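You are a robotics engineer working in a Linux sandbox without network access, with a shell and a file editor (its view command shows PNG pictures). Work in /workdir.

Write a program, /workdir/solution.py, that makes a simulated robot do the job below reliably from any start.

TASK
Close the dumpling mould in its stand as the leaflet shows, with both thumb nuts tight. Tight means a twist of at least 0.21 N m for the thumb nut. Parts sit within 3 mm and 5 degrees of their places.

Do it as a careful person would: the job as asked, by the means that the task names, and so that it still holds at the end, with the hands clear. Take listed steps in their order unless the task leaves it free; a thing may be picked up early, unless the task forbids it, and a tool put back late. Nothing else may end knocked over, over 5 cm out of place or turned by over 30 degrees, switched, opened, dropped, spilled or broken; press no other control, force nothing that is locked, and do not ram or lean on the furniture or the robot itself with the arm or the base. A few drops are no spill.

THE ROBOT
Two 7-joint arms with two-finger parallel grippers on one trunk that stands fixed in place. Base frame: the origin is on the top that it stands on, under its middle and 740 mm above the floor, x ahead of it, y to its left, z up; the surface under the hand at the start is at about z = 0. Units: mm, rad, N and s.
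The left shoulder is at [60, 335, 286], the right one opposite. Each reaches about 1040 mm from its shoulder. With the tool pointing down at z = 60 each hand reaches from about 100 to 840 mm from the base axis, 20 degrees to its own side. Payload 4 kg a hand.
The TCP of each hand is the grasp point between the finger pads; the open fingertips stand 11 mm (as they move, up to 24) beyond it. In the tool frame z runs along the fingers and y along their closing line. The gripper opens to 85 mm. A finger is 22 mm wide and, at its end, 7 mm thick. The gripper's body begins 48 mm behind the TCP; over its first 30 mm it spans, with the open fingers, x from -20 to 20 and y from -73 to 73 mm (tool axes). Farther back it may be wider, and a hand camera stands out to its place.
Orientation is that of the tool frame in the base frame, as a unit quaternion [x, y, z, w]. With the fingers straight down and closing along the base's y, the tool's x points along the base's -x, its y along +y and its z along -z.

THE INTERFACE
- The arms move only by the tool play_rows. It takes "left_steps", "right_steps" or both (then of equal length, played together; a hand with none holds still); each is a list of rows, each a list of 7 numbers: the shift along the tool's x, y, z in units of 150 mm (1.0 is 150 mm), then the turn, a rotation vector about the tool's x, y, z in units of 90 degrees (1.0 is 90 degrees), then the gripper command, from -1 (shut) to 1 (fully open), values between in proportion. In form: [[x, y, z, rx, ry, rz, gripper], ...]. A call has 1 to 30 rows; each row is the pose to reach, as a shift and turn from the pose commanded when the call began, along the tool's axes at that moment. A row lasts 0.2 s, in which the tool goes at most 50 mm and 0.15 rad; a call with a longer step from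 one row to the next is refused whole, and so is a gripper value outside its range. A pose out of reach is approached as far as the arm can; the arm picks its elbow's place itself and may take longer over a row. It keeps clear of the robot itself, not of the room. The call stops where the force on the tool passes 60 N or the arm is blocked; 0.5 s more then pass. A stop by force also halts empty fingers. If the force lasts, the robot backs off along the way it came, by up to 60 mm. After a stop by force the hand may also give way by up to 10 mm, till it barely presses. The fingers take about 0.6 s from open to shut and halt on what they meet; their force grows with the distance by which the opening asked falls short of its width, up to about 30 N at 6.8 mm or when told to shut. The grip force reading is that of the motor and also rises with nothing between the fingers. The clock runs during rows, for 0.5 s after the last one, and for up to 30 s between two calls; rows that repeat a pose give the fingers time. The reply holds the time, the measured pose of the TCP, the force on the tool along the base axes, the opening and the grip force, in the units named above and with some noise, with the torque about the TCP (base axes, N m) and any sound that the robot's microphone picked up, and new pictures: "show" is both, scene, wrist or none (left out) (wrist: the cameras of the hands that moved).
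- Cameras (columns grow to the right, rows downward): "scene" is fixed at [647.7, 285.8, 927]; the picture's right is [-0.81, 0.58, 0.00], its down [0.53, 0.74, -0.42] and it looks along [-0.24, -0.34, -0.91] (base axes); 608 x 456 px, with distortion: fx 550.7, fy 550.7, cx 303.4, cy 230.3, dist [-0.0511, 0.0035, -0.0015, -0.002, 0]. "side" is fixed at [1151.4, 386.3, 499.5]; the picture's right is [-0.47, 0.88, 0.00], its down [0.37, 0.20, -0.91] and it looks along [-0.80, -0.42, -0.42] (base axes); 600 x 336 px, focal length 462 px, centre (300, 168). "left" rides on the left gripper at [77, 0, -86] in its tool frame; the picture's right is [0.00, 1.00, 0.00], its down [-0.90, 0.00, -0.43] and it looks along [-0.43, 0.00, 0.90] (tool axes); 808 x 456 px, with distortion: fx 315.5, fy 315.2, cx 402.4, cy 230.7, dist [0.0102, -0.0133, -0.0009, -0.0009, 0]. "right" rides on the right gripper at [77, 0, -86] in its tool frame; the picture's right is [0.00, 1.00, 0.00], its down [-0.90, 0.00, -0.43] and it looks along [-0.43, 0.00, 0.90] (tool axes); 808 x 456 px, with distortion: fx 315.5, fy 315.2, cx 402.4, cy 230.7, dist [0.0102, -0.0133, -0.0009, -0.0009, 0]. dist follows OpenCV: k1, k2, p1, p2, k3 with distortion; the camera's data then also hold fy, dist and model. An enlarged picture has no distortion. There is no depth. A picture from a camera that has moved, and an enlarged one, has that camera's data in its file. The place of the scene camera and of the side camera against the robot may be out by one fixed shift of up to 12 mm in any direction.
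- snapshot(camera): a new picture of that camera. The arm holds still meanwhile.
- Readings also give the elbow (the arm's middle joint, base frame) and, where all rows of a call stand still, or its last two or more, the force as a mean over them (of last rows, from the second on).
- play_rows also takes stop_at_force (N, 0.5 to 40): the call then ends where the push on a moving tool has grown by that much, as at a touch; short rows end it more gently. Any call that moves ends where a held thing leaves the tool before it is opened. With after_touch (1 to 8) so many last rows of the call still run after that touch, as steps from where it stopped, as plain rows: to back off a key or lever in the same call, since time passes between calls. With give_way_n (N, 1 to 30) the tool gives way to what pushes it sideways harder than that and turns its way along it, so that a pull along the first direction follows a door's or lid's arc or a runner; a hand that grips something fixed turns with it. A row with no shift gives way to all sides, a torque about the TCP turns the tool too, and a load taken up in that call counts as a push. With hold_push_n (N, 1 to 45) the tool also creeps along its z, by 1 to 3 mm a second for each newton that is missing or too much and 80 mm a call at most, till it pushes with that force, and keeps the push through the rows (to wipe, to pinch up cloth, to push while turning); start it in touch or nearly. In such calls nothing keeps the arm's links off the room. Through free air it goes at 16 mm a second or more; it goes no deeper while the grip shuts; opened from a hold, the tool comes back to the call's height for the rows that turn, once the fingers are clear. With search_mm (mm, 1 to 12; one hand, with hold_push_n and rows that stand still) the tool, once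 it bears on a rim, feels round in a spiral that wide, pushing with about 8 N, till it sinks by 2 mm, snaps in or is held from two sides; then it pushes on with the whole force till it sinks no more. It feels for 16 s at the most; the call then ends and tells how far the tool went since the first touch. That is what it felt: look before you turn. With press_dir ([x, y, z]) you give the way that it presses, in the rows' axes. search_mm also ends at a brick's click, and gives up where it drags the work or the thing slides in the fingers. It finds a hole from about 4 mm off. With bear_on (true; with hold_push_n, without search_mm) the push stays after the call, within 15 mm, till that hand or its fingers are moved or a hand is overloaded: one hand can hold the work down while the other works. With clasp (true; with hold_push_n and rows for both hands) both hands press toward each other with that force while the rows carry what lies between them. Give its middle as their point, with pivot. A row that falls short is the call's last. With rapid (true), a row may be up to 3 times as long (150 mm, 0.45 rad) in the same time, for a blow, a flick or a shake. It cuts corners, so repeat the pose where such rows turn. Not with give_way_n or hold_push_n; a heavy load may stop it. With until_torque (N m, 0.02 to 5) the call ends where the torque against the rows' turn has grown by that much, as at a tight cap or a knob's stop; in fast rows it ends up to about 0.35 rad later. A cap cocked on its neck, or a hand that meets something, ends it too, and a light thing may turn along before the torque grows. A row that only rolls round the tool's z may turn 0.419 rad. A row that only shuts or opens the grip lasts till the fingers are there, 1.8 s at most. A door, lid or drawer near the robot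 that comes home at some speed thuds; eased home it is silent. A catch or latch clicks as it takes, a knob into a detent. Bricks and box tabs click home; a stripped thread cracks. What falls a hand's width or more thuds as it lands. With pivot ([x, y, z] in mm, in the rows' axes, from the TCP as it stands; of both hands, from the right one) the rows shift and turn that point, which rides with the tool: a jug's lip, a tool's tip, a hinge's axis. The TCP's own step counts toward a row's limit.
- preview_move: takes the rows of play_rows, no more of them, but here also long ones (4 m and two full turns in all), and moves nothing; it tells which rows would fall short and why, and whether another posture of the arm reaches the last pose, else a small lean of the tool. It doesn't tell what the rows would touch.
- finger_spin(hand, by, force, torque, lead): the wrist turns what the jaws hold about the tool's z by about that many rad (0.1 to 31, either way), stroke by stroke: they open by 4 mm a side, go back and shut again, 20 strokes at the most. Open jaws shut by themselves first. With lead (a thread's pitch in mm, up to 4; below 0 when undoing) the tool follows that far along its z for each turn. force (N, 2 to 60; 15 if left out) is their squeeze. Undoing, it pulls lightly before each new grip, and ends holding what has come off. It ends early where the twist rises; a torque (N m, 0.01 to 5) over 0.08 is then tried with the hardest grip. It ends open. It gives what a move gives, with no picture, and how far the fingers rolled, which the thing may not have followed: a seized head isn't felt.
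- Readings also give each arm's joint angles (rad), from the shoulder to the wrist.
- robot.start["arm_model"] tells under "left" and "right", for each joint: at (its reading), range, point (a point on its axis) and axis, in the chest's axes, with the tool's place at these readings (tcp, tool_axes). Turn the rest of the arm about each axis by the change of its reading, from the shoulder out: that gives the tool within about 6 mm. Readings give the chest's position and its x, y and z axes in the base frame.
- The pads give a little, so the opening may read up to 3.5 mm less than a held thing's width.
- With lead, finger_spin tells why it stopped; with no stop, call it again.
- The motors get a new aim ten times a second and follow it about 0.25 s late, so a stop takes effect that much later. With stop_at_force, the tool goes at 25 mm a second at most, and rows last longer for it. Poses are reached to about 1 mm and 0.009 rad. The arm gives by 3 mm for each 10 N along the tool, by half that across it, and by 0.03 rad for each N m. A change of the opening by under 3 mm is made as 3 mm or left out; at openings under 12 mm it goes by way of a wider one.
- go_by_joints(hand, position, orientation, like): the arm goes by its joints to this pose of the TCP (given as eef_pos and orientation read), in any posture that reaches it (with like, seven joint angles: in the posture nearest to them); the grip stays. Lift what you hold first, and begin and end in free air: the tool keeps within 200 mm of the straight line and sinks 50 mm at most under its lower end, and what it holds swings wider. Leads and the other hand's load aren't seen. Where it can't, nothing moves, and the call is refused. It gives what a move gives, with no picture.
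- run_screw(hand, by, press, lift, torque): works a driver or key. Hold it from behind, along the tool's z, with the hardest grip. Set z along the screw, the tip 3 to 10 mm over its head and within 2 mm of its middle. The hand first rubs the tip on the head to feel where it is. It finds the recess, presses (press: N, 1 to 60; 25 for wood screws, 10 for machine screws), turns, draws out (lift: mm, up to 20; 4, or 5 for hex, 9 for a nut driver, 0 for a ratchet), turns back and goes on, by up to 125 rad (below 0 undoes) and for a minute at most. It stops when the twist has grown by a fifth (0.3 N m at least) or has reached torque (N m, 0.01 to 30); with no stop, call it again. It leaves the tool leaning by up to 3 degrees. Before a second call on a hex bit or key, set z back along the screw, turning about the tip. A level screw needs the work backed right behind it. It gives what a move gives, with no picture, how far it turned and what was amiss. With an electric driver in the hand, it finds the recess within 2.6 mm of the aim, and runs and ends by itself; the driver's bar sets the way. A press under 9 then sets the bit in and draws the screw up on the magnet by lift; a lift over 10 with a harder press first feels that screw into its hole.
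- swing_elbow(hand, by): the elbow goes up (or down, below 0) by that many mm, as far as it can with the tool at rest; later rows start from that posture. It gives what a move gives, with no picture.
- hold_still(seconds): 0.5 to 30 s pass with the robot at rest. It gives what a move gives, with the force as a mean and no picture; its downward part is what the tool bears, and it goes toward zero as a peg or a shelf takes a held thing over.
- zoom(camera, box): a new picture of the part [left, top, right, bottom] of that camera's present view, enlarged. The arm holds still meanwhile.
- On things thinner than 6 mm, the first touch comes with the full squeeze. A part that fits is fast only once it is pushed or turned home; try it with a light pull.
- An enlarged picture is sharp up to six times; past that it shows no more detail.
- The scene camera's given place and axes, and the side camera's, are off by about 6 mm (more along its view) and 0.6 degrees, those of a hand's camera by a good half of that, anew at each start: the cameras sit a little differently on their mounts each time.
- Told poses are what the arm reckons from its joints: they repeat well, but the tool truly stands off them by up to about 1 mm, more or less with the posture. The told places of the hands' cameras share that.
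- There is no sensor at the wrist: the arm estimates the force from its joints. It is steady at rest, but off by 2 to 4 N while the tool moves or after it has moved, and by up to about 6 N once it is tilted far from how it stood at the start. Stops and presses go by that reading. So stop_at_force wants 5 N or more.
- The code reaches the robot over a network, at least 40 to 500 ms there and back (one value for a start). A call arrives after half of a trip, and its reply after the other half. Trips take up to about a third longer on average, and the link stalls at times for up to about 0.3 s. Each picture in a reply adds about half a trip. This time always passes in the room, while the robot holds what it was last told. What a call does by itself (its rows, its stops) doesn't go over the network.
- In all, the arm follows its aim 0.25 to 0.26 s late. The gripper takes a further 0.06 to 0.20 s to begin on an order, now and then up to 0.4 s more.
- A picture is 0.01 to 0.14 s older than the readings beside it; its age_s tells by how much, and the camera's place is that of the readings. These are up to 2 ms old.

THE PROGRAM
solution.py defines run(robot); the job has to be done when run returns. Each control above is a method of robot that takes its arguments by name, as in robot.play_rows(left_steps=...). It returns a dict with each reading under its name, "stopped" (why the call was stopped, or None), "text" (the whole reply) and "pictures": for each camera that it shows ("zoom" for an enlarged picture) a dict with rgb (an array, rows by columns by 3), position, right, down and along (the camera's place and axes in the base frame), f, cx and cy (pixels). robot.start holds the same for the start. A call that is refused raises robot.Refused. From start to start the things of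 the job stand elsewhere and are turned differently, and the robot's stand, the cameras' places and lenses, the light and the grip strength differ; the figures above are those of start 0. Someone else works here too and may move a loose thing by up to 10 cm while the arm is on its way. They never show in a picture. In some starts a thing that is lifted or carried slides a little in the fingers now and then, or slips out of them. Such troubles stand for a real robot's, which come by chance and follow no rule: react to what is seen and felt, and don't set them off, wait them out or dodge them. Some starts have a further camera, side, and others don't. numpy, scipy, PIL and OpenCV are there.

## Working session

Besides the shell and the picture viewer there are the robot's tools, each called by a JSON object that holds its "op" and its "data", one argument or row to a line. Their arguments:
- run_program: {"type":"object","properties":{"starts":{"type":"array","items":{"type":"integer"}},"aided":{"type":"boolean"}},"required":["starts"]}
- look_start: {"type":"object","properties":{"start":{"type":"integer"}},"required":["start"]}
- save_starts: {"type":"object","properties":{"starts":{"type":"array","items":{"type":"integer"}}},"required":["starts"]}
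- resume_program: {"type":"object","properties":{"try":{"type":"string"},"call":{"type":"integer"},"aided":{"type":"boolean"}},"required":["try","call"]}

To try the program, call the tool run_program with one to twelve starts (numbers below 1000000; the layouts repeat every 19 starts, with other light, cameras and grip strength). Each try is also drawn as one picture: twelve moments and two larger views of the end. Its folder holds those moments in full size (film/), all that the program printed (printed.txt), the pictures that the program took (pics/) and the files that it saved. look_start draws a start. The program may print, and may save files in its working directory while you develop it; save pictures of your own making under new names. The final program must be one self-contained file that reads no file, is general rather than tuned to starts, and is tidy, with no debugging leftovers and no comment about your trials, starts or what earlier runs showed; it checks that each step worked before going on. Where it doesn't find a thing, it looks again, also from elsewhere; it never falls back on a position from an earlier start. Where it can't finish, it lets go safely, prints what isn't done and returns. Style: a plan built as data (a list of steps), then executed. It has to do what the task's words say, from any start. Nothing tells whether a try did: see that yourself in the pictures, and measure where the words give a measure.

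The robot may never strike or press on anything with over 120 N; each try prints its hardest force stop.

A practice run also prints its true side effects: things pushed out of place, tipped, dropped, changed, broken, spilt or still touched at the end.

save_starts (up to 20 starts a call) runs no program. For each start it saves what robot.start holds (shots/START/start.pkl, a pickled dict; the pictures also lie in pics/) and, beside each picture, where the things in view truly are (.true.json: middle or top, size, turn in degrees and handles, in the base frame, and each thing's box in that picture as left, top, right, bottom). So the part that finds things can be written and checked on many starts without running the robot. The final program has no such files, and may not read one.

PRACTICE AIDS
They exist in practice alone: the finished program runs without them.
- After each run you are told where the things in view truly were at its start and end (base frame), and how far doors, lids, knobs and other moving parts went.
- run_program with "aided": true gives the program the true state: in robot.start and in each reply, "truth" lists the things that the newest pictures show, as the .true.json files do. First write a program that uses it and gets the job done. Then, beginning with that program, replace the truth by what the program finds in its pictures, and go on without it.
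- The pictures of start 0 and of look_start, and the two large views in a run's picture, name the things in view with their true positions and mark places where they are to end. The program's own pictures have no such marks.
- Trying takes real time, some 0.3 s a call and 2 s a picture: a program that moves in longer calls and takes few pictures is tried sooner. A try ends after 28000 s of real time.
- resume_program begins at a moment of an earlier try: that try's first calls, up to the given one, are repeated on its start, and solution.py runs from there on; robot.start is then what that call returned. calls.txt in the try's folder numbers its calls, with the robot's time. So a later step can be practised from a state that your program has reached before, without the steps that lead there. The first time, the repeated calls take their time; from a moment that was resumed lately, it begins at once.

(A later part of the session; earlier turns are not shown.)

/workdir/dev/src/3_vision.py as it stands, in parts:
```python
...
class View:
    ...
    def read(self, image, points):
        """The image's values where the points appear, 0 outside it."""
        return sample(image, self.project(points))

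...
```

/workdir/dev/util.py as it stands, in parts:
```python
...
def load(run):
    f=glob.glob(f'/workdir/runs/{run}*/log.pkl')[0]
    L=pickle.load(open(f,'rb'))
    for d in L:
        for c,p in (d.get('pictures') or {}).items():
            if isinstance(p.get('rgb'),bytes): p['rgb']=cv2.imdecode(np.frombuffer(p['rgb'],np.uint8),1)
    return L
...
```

{"op": "run_program", "data": {
  "starts": [2,231,242,237,232,3,10,11,7,239],
  "aided": true
}}

```text
start 2: the program ran to its end; ended at 612 s after 497 calls; force stops 0; side effects: none; picture: runs/029_start2/film.png
truly, at the start (base frame, mm): mould stand middle [272.0, 78.0, 41.0], turned 156.0 degrees; pink mould half middle [374.0, 215.0, 26.0], turned -143.0 degrees; blue mould half middle [460.0, -106.0, 26.0], turned 53.0 degrees; funnel plate middle [444.0, 397.0, 16.0], turned -167.0 degrees; thumb nut middle [468.0, 106.0, 9.0], turned -77.0 degrees; thumb nut middle [533.0, 36.0, 9.0], turned -175.0 degrees; leaflet middle [678.0, 132.0, 133.0], turned -92.0 degrees
truly, at the end (base frame, mm): mould stand middle [272.0, 78.0, 41.0], turned 156.0 degrees; pink mould half middle [283.0, 72.0, 40.0], turned 156.0 degrees; blue mould half middle [237.0, 121.0, 48.0], turned 45.0 degrees; funnel plate middle [338.0, 207.0, 24.0], turned 161.0 degrees; thumb nut middle [468.0, 106.0, 9.0], turned -77.0 degrees; thumb nut middle [533.0, 36.0, 9.0], turned -175.0 degrees
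Could not put the pink half in the stand: INJECTED drop of the pink half at [304.8  109.2  121.1  171.51   0.41].
Could not slide the blue half down beside it: INJECTED drop of the blue half at [258.6   83.1  124.1  156.68   0.32].
Could not lay the funnel plate on: INJECTED drop of the funnel plate at [ 271.9    78.4   132.3  -113.41    0.57].
Could not lay the funnel plate on: the funnel plate has moved.
Could not lay the funnel plate on: the funnel plate has moved.
Could not lay the funnel plate on: the funnel plate has moved.
Could not lay the funnel plate on: the funnel plate has moved.
Could not lay the funnel plate on: the funnel plate has moved.
Could not lay the funnel plate on: the funnel plate has moved.
Could not lay the funnel plate on: the funnel plate has moved.
Could not lay the funnel plate on: the funnel plate has moved.
Could not lay the funnel plate on: the funnel plate has moved.
Could not lay the funnel plate on: the funnel plate has moved.
Could not lay the funnel plate on: the funnel plate has moved.
Not done: lay the funnel plate on.
Not done: start the first thumb nut.
Not done: start the second thumb nut.
Not done: tighten the first thumb nut.
Not done: tighten the second thumb nut.
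cpu 84 calls 497

start 231: the program ran to its end; ended at 1500 s after 753 calls; force stops 0; side effects: none; picture: runs/029_start231/film.png
truly, at the start (base frame, mm): mould stand middle [460.0, 40.0, 41.0], turned -147.0 degrees; pink mould half middle [630.0, 107.0, 26.0], turned 120.0 degrees; blue mould half middle [224.0, -7.0, 26.0], turned 23.0 degrees; funnel plate middle [672.0, -104.0, 16.0], turned 26.0 degrees; thumb nut middle [279.0, -67.0, 9.0], turned -90.0 degrees; thumb nut middle [305.0, -186.0, 9.0], turned -116.0 degrees; leaflet middle [435.0, -339.0, 133.0], turned -179.0 degrees
truly, at the end (base frame, mm): mould stand middle [460.0, 40.0, 41.0], turned -147.0 degrees; pink mould half middle [470.0, 46.0, 40.0], turned -147.0 degrees; blue mould half middle [449.0, 32.0, 40.0], turned 32.0 degrees; funnel plate middle [460.0, 41.0, 82.0], turned 33.0 degrees; thumb nut middle [416.0, 11.0, 80.0], turned -26.0 degrees; thumb nut middle [504.0, 68.0, 80.0], turned -44.0 degrees
Could not slide the blue half down beside it: INJECTED drop of the blue half at [ 411.7    25.8   145.   -148.57    0.11].
Could not start the first thumb nut: INJECTED drop of the thumb nut at [490.4   59.8  136.9  -95.27   0.11].
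Could not start the first thumb nut: the thumb nut has moved.
Could not start the first thumb nut: the thumb nut has moved.
Could not start the first thumb nut: INJECTED drop of the thumb nut at [505.3   68.1  129.2  -91.46   0.16].
Could not start the second thumb nut: the thumb nut has moved.
Could not start the second thumb nut: the thumb nut has moved.
Could not start the second thumb nut: the thumb nut has moved.
Could not start the second thumb nut: the thumb nut has moved.
The thumb nut by the pink half is tight at 0.25 N m.
The thumb nut by the blue half is tight at 0.31 N m.
cpu 265 calls 753

start 242: the program ran to its end; ended at 1055 s after 613 calls; force stops 0; side effects: none; picture: runs/029_start242/film.png
truly, at the start (base frame, mm): mould stand middle [210.0, 36.0, 41.0], turned -67.0 degrees; pink mould half middle [163.0, 202.0, 26.0], turned -167.0 degrees; blue mould half middle [397.0, -141.0, 26.0], turned -27.0 degrees; funnel plate middle [433.0, 227.0, 16.0], turned 111.0 degrees; thumb nut middle [343.0, 140.0, 9.0], turned 57.0 degrees; thumb nut middle [463.0, -13.0, 9.0], turned 131.0 degrees; leaflet middle [631.0, -8.0, 133.0], turned -94.0 degrees; sealed release wax tub middle [670.0, 590.0, 40.0], turned -78.0 degrees
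truly, at the end (base frame, mm): mould stand middle [210.0, 37.0, 41.0], turned -67.0 degrees; pink mould half middle [205.0, 48.0, 40.0], turned -67.0 degrees; blue mould half middle [215.0, 24.0, 40.0], turned 114.0 degrees; funnel plate middle [210.0, 37.0, 82.0], turned 113.0 degrees; thumb nut middle [190.0, 85.0, 80.0], turned 155.0 degrees; thumb nut middle [231.0, -11.0, 80.0], turned 152.0 degrees
Could not slide the blue half down beside it: INJECTED drop of the blue half at [214.6   22.   124.   -66.74   0.41].
Could not slide the blue half down beside it: the blue half has moved.
Could not lay the funnel plate on: INJECTED drop of the funnel plate at [ 278.6    94.    104.6  -157.85    0.11].
Could not start the first thumb nut: INJECTED drop of the thumb nut at [250.1  106.2  113.   161.11   0.49].
Could not start the first thumb nut: INJECTED drop of the thumb nut at [256.7  107.7  116.5  157.99   0.26].
The thumb nut by the pink half is down, but not shown tight, at 0.19 N m.
The thumb nut by the blue half is down, but not shown tight, at 0.13 N m.
cpu 93 calls 613

start 237: the program ran to its end; ended at 984 s after 536 calls; force stops 0; side effects: none; picture: runs/029_start237/film.png
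truly, at the start (base frame, mm): mould stand middle [271.0, 81.0, 41.0], turned 164.0 degrees; pink mould half middle [302.0, 207.0, 26.0], turned -164.0 degrees; blue mould half middle [489.0, -151.0, 26.0], turned 31.0 degrees; funnel plate middle [496.0, 289.0, 16.0], turned 84.0 degrees; thumb nut middle [428.0, 185.0, 9.0], turned -170.0 degrees; thumb nut middle [443.0, -38.0, 9.0], turned 107.0 degrees; leaflet middle [667.0, -11.0, 133.0], turned -90.0 degrees
truly, at the end (base frame, mm): mould stand middle [271.0, 82.0, 41.0], turned 163.0 degrees; pink mould half middle [282.0, 79.0, 40.0], turned 163.0 degrees; blue mould half middle [258.0, 86.0, 40.0], turned -17.0 degrees; funnel plate middle [272.0, 83.0, 82.0], turned -17.0 degrees; thumb nut middle [320.0, 67.0, 80.0], turned 155.0 degrees; thumb nut middle [221.0, 97.0, 80.0], turned 122.0 degrees
Could not put the pink half in the stand: INJECTED drop of the pink half at [281.9   77.9   83.9  163.9    0.23].
Could not start the first thumb nut: INJECTED drop of the thumb nut at [ 364.5   114.7   144.9  -156.82    0.36].
Could not start the first thumb nut: INJECTED drop of the thumb nut at [424.5  132.5   65.5  -74.92  15.31].
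The thumb nut by the pink half is tight at 0.23 N m.
The thumb nut by the blue half is tight at 0.25 N m.
cpu 115 calls 536

start 232: the program ran to its end; ended at 862 s after 493 calls; force stops 0; side effects: none; picture: runs/029_start232/film.png
truly, at the start (base frame, mm): mould stand middle [515.0, 155.0, 41.0], turned 139.0 degrees; pink mould half middle [683.0, 20.0, 26.0], turned 117.0 degrees; blue mould half middle [444.0, -143.0, 26.0], turned -153.0 degrees; funnel plate middle [844.0, -68.0, 16.0], turned -123.0 degrees; thumb nut middle [519.0, -168.0, 9.0], turned -90.0 degrees; thumb nut middle [522.0, -120.0, 9.0], turned 0.0 degrees; leaflet middle [593.0, -321.0, 133.0], turned -177.0 degrees
truly, at the end (base frame, mm): mould stand middle [515.0, 155.0, 41.0], turned 139.0 degrees; pink mould half middle [524.0, 147.0, 40.0], turned 139.0 degrees; blue mould half middle [504.0, 163.0, 40.0], turned -42.0 degrees; funnel plate middle [516.0, 155.0, 82.0], turned -41.0 degrees; thumb nut middle [475.0, 189.0, 80.0], turned -13.0 degrees; thumb nut middle [554.0, 121.0, 80.0], turned 66.0 degrees
Could not put the pink half in the stand: INJECTED drop of the pink half at [523.6  148.5   83.7  139.4    0.11].
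Could not slide the blue half down beside it: INJECTED drop of the blue half at [490.3   99.   145.3  115.73   0.41].
Could not lay the funnel plate on: INJECTED drop of the funnel plate at [543.1  -30.9   66.   136.53  24.34].
Could not start the first thumb nut: INJECTED drop of the thumb nut at [537.7  -10.3   56.6  153.29   0.26].
Could not start the first thumb nut: INJECTED drop of the thumb nut at [548.2   69.   121.3  171.98   0.  ].
The thumb nut by the pink half is tight at 0.24 N m.
The thumb nut by the blue half is tight at 0.28 N m.
cpu 92 calls 493

start 3: the program ran to its end; ended at 1014 s after 531 calls; force stops 0; side effects: none; picture: runs/029_start3/film.png
truly, at the start (base frame, mm): mould stand middle [460.0, 40.0, 41.0], turned -147.0 degrees; pink mould half middle [630.0, 107.0, 26.0], turned 120.0 degrees; blue mould half middle [224.0, -7.0, 26.0], turned 23.0 degrees; funnel plate middle [672.0, -104.0, 16.0], turned 26.0 degrees; thumb nut middle [279.0, -67.0, 9.0], turned -90.0 degrees; thumb nut middle [305.0, -186.0, 9.0], turned -116.0 degrees; leaflet middle [435.0, -339.0, 133.0], turned -179.0 degrees
truly, at the end (base frame, mm): mould stand middle [459.0, 40.0, 41.0], turned -147.0 degrees; pink mould half middle [470.0, 46.0, 40.0], turned -147.0 degrees; blue mould half middle [449.0, 33.0, 40.0], turned 33.0 degrees; funnel plate middle [458.0, 41.0, 82.0], turned 33.0 degrees; thumb nut middle [503.0, 68.0, 80.0], turned -53.0 degrees; thumb nut middle [415.0, 12.0, 80.0], turned -31.0 degrees
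Could not put the pink half in the stand: INJECTED drop of the pink half at [ 510.1    60.8   145.3  -170.24    0.36].
Could not lay the funnel plate on: INJECTED drop of the funnel plate at [624.6  -70.7   65.6  116.91   0.16].
Could not lay the funnel plate on: the funnel plate slipped out of the fingers.
Could not start the first thumb nut: the thumb nut slipped out of the fingers.
Could not start the first thumb nut: the thumb nut slipped out of the fingers.
Could not start the second thumb nut: INJECTED drop of the thumb nut at [ 377.    -60.3    57.1  -123.95    0.23].
Could not start the second thumb nut: INJECTED drop of the thumb nut at [407.2   -6.5  145.3  -99.41   0.11].
The thumb nut by the pink half is tight at 0.36 N m.
Could not tighten the second thumb nut: the thumb nut by the blue half has not come down on the plate.
The thumb nut by the blue half is tight at 0.29 N m.
cpu 121 calls 531

start 10: the program ran to its end; ended at 915 s after 531 calls; force stops 0; side effects: none; picture: runs/029_start10/film.png
truly, at the start (base frame, mm): mould stand middle [428.0, 92.0, 41.0], turned -29.0 degrees; pink mould half middle [592.0, 106.0, 26.0], turned 81.0 degrees; blue mould half middle [431.0, -102.0, 26.0], turned -47.0 degrees; funnel plate middle [787.0, 100.0, 16.0], turned -84.0 degrees; thumb nut middle [457.0, -32.0, 9.0], turned 179.0 degrees; thumb nut middle [232.0, 41.0, 9.0], turned 138.0 degrees; leaflet middle [511.0, -261.0, 133.0], turned 178.0 degrees
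truly, at the end (base frame, mm): mould stand middle [428.0, 92.0, 41.0], turned -30.0 degrees; pink mould half middle [417.0, 98.0, 40.0], turned -30.0 degrees; blue mould half middle [439.0, 86.0, 40.0], turned 150.0 degrees; funnel plate middle [428.0, 92.0, 82.0], turned -30.0 degrees; thumb nut middle [382.0, 118.0, 80.0], turned -121.0 degrees; thumb nut middle [473.0, 66.0, 80.0], turned -163.0 degrees
Could not put the pink half in the stand: INJECTED drop of the pink half at [418.    96.3  144.4  150.68   0.23].
Could not slide the blue half down beside it: INJECTED drop of the blue half at [438.2   74.9  145.1  158.21   0.49].
Could not lay the funnel plate on: INJECTED drop of the funnel plate at [ 508.4   208.4   117.5  -128.78   11.91].
The thumb nut by the pink half is down, but not shown tight, at 0.20 N m.
The thumb nut by the blue half is down, but not shown tight, at 0.18 N m.
cpu 60 calls 531

start 11: the program ran to its end; ended at 3024 s after 1501 calls; force stops 0; side effects: mm nut0 is still touched; picture: runs/029_start11/film.png
truly, at the start (base frame, mm): mould stand middle [390.0, 139.0, 41.0], turned 166.0 degrees; pink mould half middle [575.0, 70.0, 26.0], turned 105.0 degrees; blue mould half middle [511.0, -88.0, 26.0], turned 76.0 degrees; funnel plate middle [681.0, -78.0, 16.0], turned 150.0 degrees; thumb nut middle [282.0, -94.0, 9.0], turned -68.0 degrees; thumb nut middle [372.0, -115.0, 9.0], turned -54.0 degrees; leaflet middle [432.0, -275.0, 133.0], turned -174.0 degrees
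truly, at the end (base frame, mm): mould stand middle [390.0, 139.0, 41.0], turned 166.0 degrees; pink mould half middle [402.0, 136.0, 40.0], turned 166.0 degrees; blue mould half middle [377.0, 143.0, 40.0], turned -14.0 degrees; funnel plate middle [389.0, 140.0, 82.0], turned 164.0 degrees; thumb nut middle [441.0, 127.0, 81.0], turned -35.0 degrees; thumb nut middle [340.0, 152.0, 88.0], turned -92.0 degrees; leaflet middle [432.0, -275.0, 133.0], turned -174.0 degrees
CAPPED experiment cap
Could not put the pink half in the stand: INJECTED drop of the pink half at [401.1  137.1  144.6  165.3    0.32].
Could not lay the funnel plate on: INJECTED drop of the funnel plate at [ 507.6    51.9   145.   -110.94    0.16].
Could not start the first thumb nut: INJECTED drop of the thumb nut at [ 441.6   125.7   128.5  -139.61    0.  ].
Could not start the first thumb nut: INJECTED drop of the thumb nut at [ 280.3  -150.1    65.7   157.63    0.26].
Could not start the first thumb nut: the thumb nut by the pink half does not sit right.
Could not tighten the first thumb nut: the thumb nut by the pink half has not come down on the plate.
Could not tighten the first thumb nut: the thumb nut by the pink half does not sit right.
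Could not tighten the first thumb nut: the thumb nut by the pink half has not come down on the plate.
Could not tighten the first thumb nut: the thumb nut by the pink half has not come down on the plate.
Could not tighten the first thumb nut: the thumb nut by the pink half does not sit right.
Could not tighten the first thumb nut: the thumb nut by the pink half does not sit right.
Could not tighten the first thumb nut: the thumb nut by the pink half does not sit right.
Could not tighten the first thumb nut: the thumb nut by the pink half does not sit right.
cpu 83 calls 1501

start 7: the program ran to its end; ended at 738 s after 519 calls; force stops 0; side effects: none; picture: runs/029_start7/film.png
truly, at the start (base frame, mm): mould stand middle [357.0, 66.0, 41.0], turned 76.0 degrees; pink mould half middle [273.0, 244.0, 26.0], turned 179.0 degrees; blue mould half middle [388.0, -97.0, 26.0], turned -132.0 degrees; funnel plate middle [501.0, 304.0, 16.0], turned -95.0 degrees; thumb nut middle [500.0, -63.0, 9.0], turned -89.0 degrees; thumb nut middle [517.0, -138.0, 9.0], turned 173.0 degrees; leaflet middle [673.0, 112.0, 133.0], turned -83.0 degrees
truly, at the end (base frame, mm): mould stand middle [357.0, 66.0, 41.0], turned 76.0 degrees; pink mould half middle [354.0, 53.0, 40.0], turned 76.0 degrees; blue mould half middle [360.0, 78.0, 40.0], turned -104.0 degrees; funnel plate middle [449.0, 211.0, 24.0], turned -165.0 degrees; thumb nut middle [500.0, -63.0, 9.0], turned -89.0 degrees; thumb nut middle [517.0, -138.0, 9.0], turned 173.0 degrees
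Could not put the pink half in the stand: the pink half has moved.
Could not put the pink half in the stand: INJECTED drop of the pink half at [312.2  115.4  145.2  106.26   0.16].
Could not slide the blue half down beside it: INJECTED drop of the blue half at [ 365.6    45.1   144.3  -109.7     0.23].
Could not lay the funnel plate on: INJECTED drop of the funnel plate at [356.8   65.6  131.8  136.21   0.23].
Could not lay the funnel plate on: the funnel plate has moved.
Could not lay the funnel plate on: the funnel plate has moved.
Could not lay the funnel plate on: the funnel plate has moved.
Could not lay the funnel plate on: the funnel plate has moved.
Could not lay the funnel plate on: the funnel plate has moved.
Could not lay the funnel plate on: the funnel plate has moved.
Could not lay the funnel plate on: the funnel plate has moved.
Could not lay the funnel plate on: the funnel plate has moved.
Could not lay the funnel plate on: the funnel plate has moved.
Could not lay the funnel plate on: the funnel plate has moved.
Could not lay the funnel plate on: the funnel plate has moved.
Not done: lay the funnel plate on.
Not done: start the first thumb nut.
Not done: start the second thumb nut.
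Not done: tighten the first thumb nut.
Not done: tighten the second thumb nut.
cpu 74 calls 519

start 239: the program ran to its end; ended at 1673 s after 1006 calls; force stops 0; side effects: none; picture: runs/029_start239/film.png
truly, at the start (base frame, mm): mould stand middle [390.0, 139.0, 41.0], turned 166.0 degrees; pink mould half middle [575.0, 71.0, 26.0], turned 105.0 degrees; blue mould half middle [511.0, -87.0, 26.0], turned 76.0 degrees; funnel plate middle [681.0, -78.0, 16.0], turned 150.0 degrees; thumb nut middle [282.0, -93.0, 9.0], turned -68.0 degrees; thumb nut middle [372.0, -115.0, 9.0], turned -54.0 degrees; leaflet middle [432.0, -275.0, 133.0], turned -174.0 degrees
truly, at the end (base frame, mm): mould stand middle [390.0, 140.0, 41.0], turned 166.0 degrees; pink mould half middle [402.0, 138.0, 40.0], turned 165.0 degrees; blue mould half middle [377.0, 144.0, 40.0], turned -14.0 degrees; funnel plate middle [391.0, 141.0, 82.0], turned 166.0 degrees; thumb nut middle [340.0, 153.0, 80.0], turned 28.0 degrees; thumb nut middle [441.0, 128.0, 80.0], turned 59.0 degrees
Could not put the pink half in the stand: INJECTED drop of the pink half at [433.4  123.4  145.3  154.35   0.23].
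Could not put the pink half in the stand: the pink half slipped out of the fingers.
Could not put the pink half in the stand: the pink half slipped out of the fingers.
Could not put the pink half in the stand: the left arm was stopped: it fell short of its goal.
Could not put the pink half in the stand: the pink half slipped out of the fingers.
Could not put the pink half in the stand: the pink half slipped out of the fingers.
Could not put the pink half in the stand: the pink half slipped out of the fingers.
Could not put the pink half in the stand: the pink half slipped out of the fingers.
Could not lay the funnel plate on: INJECTED drop of the funnel plate at [ 448.2    95.9   137.   -107.57    0.11].
Could not lay the funnel plate on: the funnel plate slipped out of the fingers.
Could not start the first thumb nut: INJECTED drop of the thumb nut at [ 421.4    58.8   113.3  -159.13    0.46].
Could not start the first thumb nut: INJECTED drop of the thumb nut at [ 440.7   125.    129.5  -139.61    0.26].
Could not start the second thumb nut: the thumb nut slipped out of the fingers.
Could not start the second thumb nut: the thumb nut slipped out of the fingers.
The thumb nut by the pink half is down, but not shown tight, at 0.12 N m.
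The thumb nut by the blue half is down, but not shown tight, at 0.12 N m.
cpu 214 calls 1006
```

```bash
cd /workdir/dev; cat t_tight.py; python3 t_tight.py 029_start231 029_start242 029_start237 029_start232 029_start3 029_start10 029_start239 029_start11 2>&1 | cut -c1-220
```

```text
from t_fit import *
# per nut: angle beyond six turns, call by call, once it is near the seat
for run in sys.argv[1:]:
    L=load(run)
    ff=[max(e['state']['left_finger_force'],e['state']['right_finger_force']) for e in L]
    print('==',run,'grip',np.percentile(ff,95))
    tracks=[]
    for e in L:
        for t in e.get('truth') or []:
            if 'nut' in t['name'] and 79<=t['centre'][2]<=88:
                st=[s for s in e['truth'] if 'stand' in s['name']]
                if not st or abs(np.hypot(*np.subtract(t['centre'][:2],st[0]['centre'][:2]))-52)>3: continue
                side=np.sign(np.subtract(t['centre'][:2],st[0]['centre'][:2])@[math.cos(math.radians(st[0]['yaw'])),math.sin(math.radians(st[0]['yaw']))])
                k=[k for k in tracks if k['side']==side]
                if not k: tracks.append(dict(side=side,yaw=t['yaw']-st[0]['yaw'],tot=0,log=[])); k=tracks[-1:]
                k=k[0]; y=t['yaw']-st[0]['yaw']; d=(k['yaw']-y+60)%360-60; k['tot']+=d; k['yaw']=y
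                if d and k['tot']>2100: k['log'].append((round(e['state']['t']),int(k['tot']-2160)))
    for k in tracks: print('  ',k['log'] or k['tot'])
== 029_start231 grip 44.1
   [(1226, 1), (1232, 15), (1235, 14), (1236, 16), (1238, 17), (1239, 19), (1240, 21), (1245, 22), (1254, 23), (1261, 24), (1270, 25), (1278, 26)]
   [(1445, 22), (1452, 23), (1457, 24), (1466, 25), (1472, 26), (1484, 27)]
== 029_start242 grip 26.1
   [(672, -10), (677, -2), (678, 7), (680, 14), (681, 15), (685, 16), (693, 17), (698, 18), (708, 19), (718, 20), (725, 21), (738, 22), (750, 23), (762, 24), (777, 25)]
   [(931, 8), (937, 13), (938, 16), (940, 17), (942, 18), (950, 19), (955, 20), (965, 21), (973, 22), (983, 23), (996, 24), (1009, 25), (1022, 26), (1040, 27)]
== 029_start237 grip 38.1
   [(728, 9), (734, 16), (736, 17), (738, 18), (741, 19), (751, 20), (756, 21), (766, 22), (777, 23), (796, 24), (823, 23), (828, 24), (831, 23), (835, 24), (875, 23), (880, 24), (916, 23)]
   [(933, 12), (937, 11), (938, 14), (939, 16), (942, 17), (943, 18), (952, 19), (957, 20), (965, 21), (973, 22)]
== 029_start232 grip 39.2
   [(611, -30), (617, 12), (621, 15), (622, 19), (623, 20), (624, 21), (628, 22), (638, 23), (642, 24), (651, 25)]
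   [(800, -19), (806, 22), (812, 23), (817, 24), (826, 25), (832, 26), (842, 27)]
== 029_start3 grip 40.1
   [(697, 3), (703, 10), (707, 18), (708, 20), (712, 21), (715, 22), (723, 23), (729, 24), (738, 25), (743, 26), (880, 27)]
   [(896, 23), (904, 24), (910, 25), (919, 26), (924, 27), (934, 28), (960, 29), (967, 30), (979, 31), (991, 32), (999, 33)]
== 029_start10 grip 26.2
   [(537, 16), (546, 17), (550, 18), (560, 19), (569, 20), (579, 21), (587, 22), (600, 23), (614, 24), (634, 25), (804, 24)]
   [(786, 19), (792, 20), (800, 14), (804, 13), (805, 14), (806, 16), (807, 17), (812, 18), (821, 19), (830, 20), (836, 21), (846, 22), (858, 23), (870, 24), (885, 25), (899, 26)]
== 029_start239 grip 20.2
   [(1163, 7), (1169, 9), (1172, 10), (1186, 11), (1194, 12), (1208, 13), (1221, 14), (1236, 15), (1259, 16), (1284, 17), (1314, 18)]
   [(1486, -41), (1493, 12), (1501, 13), (1511, 6), (1514, 7), (1515, 11), (1519, 12), (1527, 6), (1532, 11), (1535, 12), (1547, 13), (1555, 14), (1566, 15), (1580, 16), (1595, 17), (1612, 18), (1636, 19)]
== 029_start11 grip 28.3
   [(639, -5), (644, -4), (645, 5), (646, 14), (648, 23), (649, 32), (650, 41), (652, 50), (653, 58), (654, 68), (661, 178), (668, 289), (674, 298), (675, 307), (676, 316), (677, 325), (679, 334), (680, 343), (681, 352),
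   110.0
```

```bash
cd /workdir/dev; grep -n "place(thumb nut by the blue half) -> None" /workdir/runs/029_start242/trace.txt; awk '/place\(thumb nut by the blue half\) -> None/{f=1} f' /workdir/runs/029_start242/trace.txt | grep -v "best_of\|sight_stand" | sed 's/    T / /g' | cut -c1-420 | head -75
```

```text
418:  [367 t522] place(thumb nut by the blue half) -> None 
  [367 t522] place(thumb nut by the blue half) -> None 
  [369 t526] reach(left) -> True at [189.2   83.2  144.7  168.64   0.32] q [-1.21 -0.37 -1.98  2.25 -0.49  0.79 -0.25] droop 24 gap 40.0
  [370 t526] confirm(_, thumb nut by the pink half) -> 5.64 
  [372 t530] feel([189.01  83.71 107.64 168.32   0.  ]) -> True err [-0.21 -0.51  0.26] F [0.8, -0.1, 0.0]
    roll 110 z 107.6 T -0.11 -0.11 F [5.1, 1.2, -0.3] q7 1.45
    roll 110 z 106.0 T -0.14 0.0 F [5.3, 1.7, 0.9] q7 1.44
    roll 110 z 105.9 T -0.03 -0.05 F [3.2, 0.5, 0.8] q7 1.44
    roll 110 z 106.1 T -0.07 -0.04 F [2.6, 1.7, 0.2] q7 1.44
    roll 110 z 105.2 T -0.07 -0.09 F [3.6, 1.9, 1.7] q7 1.44
      [384] STOPPED stopped in row 3 (left hand): the torque grew by the amount asked; the commanded pose is now the measured one
    roll 11 z 105.0 T -0.33 -0.19 F [-0.2, 0.7, 1.1] q7 0.06
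    roll 110 z 105.9 T -0.04 -0.28 F [2.2, 2.3, 1.2] q7 1.46
    roll 110 z 104.8 T -0.13 -0.05 F [3.8, 2.8, 1.4] q7 1.48
    roll 110 z 104.4 T -0.03 -0.24 F [1.9, 0.9, 1.1] q7 1.45
    roll 110 z 104.2 T -0.13 -0.09 F [2.8, 3.4, 0.3] q7 1.47
    roll 110 z 103.4 T -0.04 -0.09 F [1.9, 1.3, 1.8] q7 1.46
    roll 110 z 103.6 T -0.03 -0.07 F [3.5, 1.7, 1.2] q7 1.46
    roll 110 z 103.1 T -0.18 -0.09 F [1.1, 2.0, 3.2] q7 1.46
      [400] STOPPED stopped in row 6 (left hand): the torque grew by the amount asked; the commanded pose is now the measured one
    roll 54 z 103.2 T -0.16 -0.19 F [-0.6, 1.0, 0.9] q7 0.67
    roll 110 z 102.4 T -0.12 -0.1 F [5.6, 4.4, 3.5] q7 1.46
    roll 110 z 102.0 T -0.15 -0.02 F [4.3, 2.9, 0.3] q7 1.46
    roll 110 z 101.2 T -0.15 -0.16 F [2.7, 3.1, 1.9] q7 1.46
    roll 110 z 101.5 T -0.22 0.02 F [6.3, 3.6, 2.2] q7 1.48
    roll 110 z 101.6 T -0.23 -0.09 F [4.3, 3.0, 2.3] q7 1.48
    roll 110 z 101.7 T -0.05 -0.31 F [4.6, 4.3, 1.1] q7 1.49
  [488 t784] confirm(_, thumb nut by the pink half) -> -0.48 
The thumb nut by the pink half is down, but not shown tight, at 0.19 N m.
  [488 t784] tighten(thumb nut by the pink half) -> None 
  [491 t791] reach(left) -> True at [230.5  -10.7  145.2  168.29   0.23] q [-1.56 -0.47 -2.4   1.95 -0.41  0.88 -0.43] droop 18 gap 40.0
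  [492 t791] confirm(_, thumb nut by the blue half) -> 6.38 
  [494 t794] feel([230.07 -10.89 108.38 168.02   0.  ]) -> True err [-0.27  0.39 -0.18] F [1.0, -0.4, -0.7]
    roll 110 z 108.3 T 0.02 0.08 F [3.2, 0.6, 1.7] q7 1.21
    roll 110 z 107.0 T -0.08 -0.34 F [2.7, 0.3, 0.3] q7 1.37
    roll 110 z 106.7 T -0.07 -0.09 F [3.8, 1.0, 1.6] q7 1.42
    roll 110 z 106.2 T -0.18 -0.02 F [4.4, 0.6, 2.3] q7 1.43
    roll 110 z 106.4 T -0.22 -0.04 F [3.7, 1.3, 2.1] q7 1.43
    roll 110 z 105.6 T -0.22 -0.03 F [3.4, 3.6, 1.1] q7 1.44
    roll 110 z 105.2 T -0.1 -0.07 F [3.1, 0.8, 1.8] q7 1.44
      [510] STOPPED stopped in row 9 (left hand): the torque grew by the amount asked; the commanded pose is now the measured one
    roll 93 z 104.5 T -0.24 -0.29 F [1.4, 1.8, 1.9] q7 1.20
    roll 110 z 105.4 T -0.15 -0.02 F [4.3, 0.9, 1.8] q7 1.46
    roll 111 z 104.5 T -0.08 -0.2 F [3.7, 1.0, 1.9] q7 1.46
    roll 110 z 104.4 T -0.16 -0.07 F [1.5, 1.1, 2.5] q7 1.45
    roll 111 z 103.4 T 0.0 0.01 F [1.9, 0.3, 1.0] q7 1.47
    roll 110 z 104.0 T -0.11 0.04 F [3.6, 2.4, 1.9] q7 1.45
    roll 110 z 103.1 T -0.15 -0.09 F [3.8, 2.9, 0.8] q7 1.46
    roll 110 z 103.2 T 0.03 -0.16 F [1.6, 1.4, 0.9] q7 1.45
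    roll 111 z 102.1 T -0.07 -0.03 F [3.0, 0.4, 2.5] q7 1.47
    roll 110 z 101.8 T -0.23 -0.14 F [3.3, 1.3, 0.8] q7 1.45
    roll 110 z 101.6 T -0.03 -0.01 F [3.3, -0.7, 1.1] q7 1.45
      [532] STOPPED stopped in row 10 (left hand): the torque grew by the amount asked; the commanded pose is now the measured one
    roll 95 z 101.8 T -0.18 -0.23 F [0.9, -0.8, 1.2] q7 1.27
  [608 t1047] confirm(_, thumb nut by the blue half) -> 0.31 
The thumb nut by the blue half is down, but not shown tight, at 0.13 N m.
  [608 t1047] tighten(thumb nut by the blue half) -> None 
  [613 t1055] reach(left) -> True at [ 317.1   660.1   379.8  -149.15    0.26] q [-1.67  0.55 -1.37  1.31  0.55  1.69 -0.13] droop 43 gap 40.0
```

```bash
cd /workdir/dev; grep -l finger_spin /workdir/runs/*/calls.txt | xargs -n1 dirname | xargs -n1 basename | tr '\n' ' '; cat > t_fs.py <<'E'
import glob,pickle,os,re,numpy as np
for f in sorted(glob.glob('/workdir/runs/*/calls.txt')):
    if 'finger_spin' not in open(f).read(): continue
    d=os.path.dirname(f)
    if not os.path.exists(d+'/log.pkl'): continue
    L=pickle.load(open(d+'/log.pkl','rb'))
    ff=[max(e['state']['left_finger_force'],e['state']['right_finger_force']) for e in L if 'state' in e]
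    print('==',os.path.basename(d),np.percentile(ff,95))
    for i,e in enumerate(L):
        if e['call']=='finger_spin':
            tx=e.get('text') or ''
            tx=' '.join(l for l in tx.split('\n') if not re.match(r'(t:|left_|right_|chest)',l))
            print('  ',{k:v for k,v in e['kw'].items() if k!='hand'},tx[:260])
E
python3 t_fs.py | cut -c1-330 | tail -42
```

```text
007_start16 011_start16 025_start10 == 007_start16 42.0Traceback (most recent call last):
  File "/workdir/dev/t_fs.py", line 13, in <module>
    print('  ',{k:v for k,v in e['kw'].items() if k!='hand'},tx[:260])
                               ~^^^^^^
KeyError: 'kw'
```

```bash
cd /workdir/dev; sed -i "s/e\['kw'\].items()/e.get('kw',{}).items()/" t_fs.py; python3 t_fs.py | cut -c1-330 | tail -42; grep -h finger_spin /workdir/runs/025_start10/calls.txt | cut -c1-200; python3 t_tight.py 025_start10 011_start16 | cut -c1-400
```

```text
== 007_start16 42.0
   {} fingers rolled: 15.533 strokes: 6
   {} fingers rolled: 15.708 strokes: 6
   {} fingers rolled: 6.283 strokes: 5 stopped: the twist at the wrist rose to the torque asked for
   {} fingers rolled: 15.533 strokes: 6
   {} fingers rolled: 12.566 strokes: 5
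   {} fingers rolled: 9.634 strokes: 6 stopped: the twist at the wrist rose to the torque asked for
== 011_start16 42.1
   {'by': 12, 'force': 15, 'torque': 0.3, 'lead': 1.25} fingers rolled: 12.008 strokes: 5
   {'by': 12, 'force': 15, 'torque': 0.3, 'lead': 1.25} fingers rolled: 0.0 strokes: 0 stopped: the jaws are shut, and hold nothing
410 640.4 s finger_spin
413 656.2 s finger_spin
416 672.5 s finger_spin
419 688.7 s finger_spin
422 706.9 s finger_spin
425 726.3 s finger_spin
428 737.8 s finger_spin
431 749.3 s finger_spin
434 760.8 s finger_spin
437 772.3 s finger_spin
440 782.0 s finger_spin
443 791.6 s finger_spinTraceback (most recent call last):
  File "/workdir/dev/t_tight.py", line 4, in <module>
    L=load(run)
  File "/workdir/dev/util.py", line 3, in load
    f=glob.glob(f'/workdir/runs/{run}*/log.pkl')[0]
      ~~~~~~~~~~~~~~~~~~~~~~~~~~~~~~~~~~~~~~~~~~^^^
IndexError: list index out of range
```

```bash
cd /workdir/dev; ls /workdir/runs | tr '\n' ' ' | sed 's/_start/:/g' | cut -c1-1500; echo; ls /workdir/runs/025_start10 /workdir/runs/024* /workdir/runs/026* 2>/dev/null | head -40 | tr '\n' ' '; echo; cut -c1-260 /workdir/runs/025_start10/printed.txt | tail -40; ls *.py | tr '\n' ' '
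```

```text
002:0 003:0 004:16 005:16 006:16 007:16 008:16 009:16 010:16 011:16 012:16 013:16 014:16 015:0 015:1 015:2 015:3 016:16 017:0 017:1 017:10 017:11 017:2 017:3 017:4 017:5 017:6 017:7 017:8 017:9 018:16 019:10 019:11 019:12 019:13 019:14 019:15 019:4 019:5 019:6 019:7 019:8 019:9 021:0 021:1 021:17 021:2 022:17 023:0 024:0 024:10 024:17 024:7 025:10 026:0 026:11 026:12 026:13 026:14 026:15 026:17 026:18 026:3 026:5 026:7 026:8 027:17 027:210 027:211 027:213 027:215 027:218 027:219 027:222 027:224 027:225 027:5 027:7 028:0 028:1 028:2 028:231 028:232 028:234 028:237 028:238 028:239 028:240 028:242 028:246 029:10 029:11 029:2 029:231 029:232 029:237 029:239 029:242 029:3 029:7 

/workdir/runs/024_start0: calls.txt film film.png log.pkl pics printed.txt solution.py start.pkl trace.txt  /workdir/runs/024_start10: calls.txt film film.png log.pkl pics printed.txt solution.py start.pkl trace.txt  /workdir/runs/024_start17: calls.txt film film.png log.pkl pics printed.txt solution.py start.pkl trace.txt  /workdir/runs/024_start7: calls.txt film film.png log.pkl pics printed.txt 
slowfast idle -0.073 load 0.154 sd 0.075 [0.21 0.12 0.07 0.05 0.22 0.24 0.03 0.1  0.16 0.18 0.21 0.26] q [-0.16  1.48 -1.87  1.98  1.36  1.8  -0.8 ] [([427.0, 93.0, 41.0], -30.0), ([382.0, 118.0, 80.0], -61.0)]
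8 idle -0.005 load 0.172 sd 0.075 [0.1  0.26 0.3  0.15 0.2  0.18 0.12 0.   0.28 0.21 0.25 0.15 0.13 0.11 0.16 0.15] q [-0.19  1.39 -1.78  1.98  1.32  1.68 -1.17] [([427.0, 93.0, 41.0], -30.0), ([382.0, 118.0, 80.0], -62.0)]
23 idle -0.013 load 0.154 sd 0.068 [0.22 0.2  0.09 0.06 0.29 0.15 0.18 0.2  0.21 0.15 0.1  0.17 0.2  0.07 0.16 0.02] q [-0.15  1.5  -1.89  1.98  1.37  1.84 -0.71] [([427.0, 93.0, 41.0], -30.0), ([382.0, 118.0, 80.0], -63.0)]
3 idle 0.025 load 0.246 sd 0.038 [0.19 0.23 0.18 0.25 0.25 0.21 0.32 0.32 0.26 0.25 0.25 0.25 0.28 0.21 0.25 0.24] q [-0.21  1.28 -1.67  1.98  1.26  1.54 -1.81] [([427.0, 93.0, 41.0], -30.0), ([382.0, 118.0, 80.0], -63.0)]
slowfast idle -0.04 load 0.218 sd 0.054 [0.18 0.31 0.23 0.18 0.19 0.25 0.18 0.22 0.26 0.23 0.28 0.1 ] q [-0.18  1.42 -1.81  1.98  1.33  1.72 -0.78] [([427.0, 93.0, 41.0], -30.0), ([382.0, 118.0, 80.0], -64.0)]
spin 0.15 turned 9 the twist at the wrist rose to the torque asked for {'t': 640.4, 'fingers rolled': 0.0, 'strokes': 2} [381.5 118.6 101.4] -2.051 [([427.0, 93.0, 41.0], -30.0), ([382.0, 118.0, 80.0], -64.0)]
spin 0.15 turned 1 the twist at the wrist rose to the torque asked for {'t': 656.2, 'fingers rolled': 0.0, 'strokes': 2} [381.4 118.4 101.6] -2.185 [([427.0, 93.0, 41.0], -30.0), ([382.0, 118.0, 80.0], -64.0)]
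spin 0.21 turned 11 the twist at the wrist rose to the torque asked for {'t': 672.5, 'fingers rolled': 0.017, 'strokes': 2} [381.3 118.6 101.3] -2.004 [([427.0, 93.0, 41.0], -30.0), ([382.0, 118.0, 80.0], -64.0)]
spin 0.21 turned 9 the twist at the wrist rose to the torque asked for {'t': 688.7, 'fingers rolled': 0.017, 'strokes': 2} [381.3 118.6 101. ] -2.03 [([427.0, 93.0, 41.0], -30.0), ([382.0, 118.0, 80.0], -64.0)]
spin 0.26 turned 25 the twist at the wrist rose to the torque asked for {'t': 706.9, 'fingers rolled': 0.384, 'strokes': 2} [381.2 119.  101.3] -1.749 [([427.0, 93.0, 41.0], -30.0), ([382.0, 118.0, 80.0], -64.0)]
spin 0.26 turned 39 None {'t': 726.3, 'fingers rolled': 0.698, 'strokes': 2} [382.2 118.9 101.6] -1.339 [([427.0, 93.0, 41.0], -30.0), ([382.0, 118.0, 80.0], -64.0)]
spin 0.32 turned 40 None {'t': 737.8, 'fingers rolled': 0.698, 'strokes': 1} [381.1 118.  101.8] -0.92 [([427.0, 93.0, 41.0], -30.0), ([382.0, 118.0, 80.0], -64.0)]
spin 0.32 turned 40 None {'t': 749.3, 'fingers rolled': 0.698, 'strokes': 1} [381.5 119.  101.7] -0.628 [([427.0, 93.0, 41.0], -30.0), ([382.0, 118.0, 80.0], -65.0)]
spin 0.45 turned 40 None {'t': 760.8, 'fingers rolled': 0.698, 'strokes': 1} [380.9 118.9 101.7] -0.524 [([427.0, 93.0, 41.0], -30.0), ([382.0, 119.0, 80.0], -65.0)]
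spin 0.45 turned 41 None {'t': 772.3, 'fingers rolled': 0.698, 'strokes': 1} [381.6 118.7 101.6] -0.452 [([427.0, 93.0, 41.0], -30.0), ([382.0, 119.0, 80.0], -65.0)]
spin 0.8 turned 40 None {'t': 782.0, 'fingers rolled': 0.698, 'strokes': 1} [381.  119.2 101.7] -0.449 [([427.0, 93.0, 41.0], -30.0), ([382.0, 119.0, 80.0], -65.0)]
spin 0.8 turned 40 None {'t': 791.6, 'fingers rolled': 0.698, 'strokes': 1} [381.1 119.1 102.1] -0.44 [([427.0, 93.0, 41.0], -30.0), ([382.0, 119.0, 80.0], -65.0)]
t: 791.6
left_eef_pos: [381.1, 119.1, 102.1]
left_orientation: [0.992, -0.126, -0.002, 0.0]
left_force: [-0.5, 1.0, -1.2]
left_mean force: [-0.48, 0.89, -1.23]
left_ft_torque: [-0.11, -0.06, 0.12]
left_finger_gap: 45.1
left_finger_force: 0.0
left_joint angles: [0.463, 0.483, -0.155, 2.002, 0.115, 0.667, -0.44]
left_elbow: [237.1, 248.0, 659.0]
right_eef_pos: [319.6, -660.7, 380.2]
right_orientation: [-0.434, 0.901, 0.001, 0.0]
right_force: [-1.6, 1.5, -0.2]
right_mean force: [-1.63, 1.45, -0.15]
right_ft_torque: [-0.25, -0.17, -0.19]
right_finger_gap: 62.4
right_finger_force: 0.0
right_joint angles: [-0.291, 0.316, 0.895, 1.347, -0.244, 1.595, -1.087]
right_elbow: [186.9, -376.0, 684.2]
chest position: [-0.2, -0.3, 285.8]
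chest axes: [[1.0, 0.0, 0.0], [0.0, 1.0, 0.0], [0.0, 0.0, 1.0]]
fingers rolled: 0.698
strokes: 1
base0.py base1.py caps.py col.py devlog.py dims.py e1.py e2.py e3.py e4.py e5.py e6.py e7.py ed.py exp1.py exp10.py exp11.py exp2.py exp3.py exp4.py exp5.py exp6.py exp7.py exp8.py exp9.py faults.py kin.py notight.py par.py t_a.py t_b.py t_elbow.py t_fit.py t_fit2.py t_fit3.py t_fs.py t_g2.py t_grasp.py t_ik.py t_ikfit.py t_leaf.py t_limb.py t_list.py t_loc.py t_log.py t_misc.py t_new.py t_nut.py t_nut2.py t_nut3.py t_pic.py t_post.py t_route.py t_seat.py t_survey.py t_tight.py t_v.py util.py 
```

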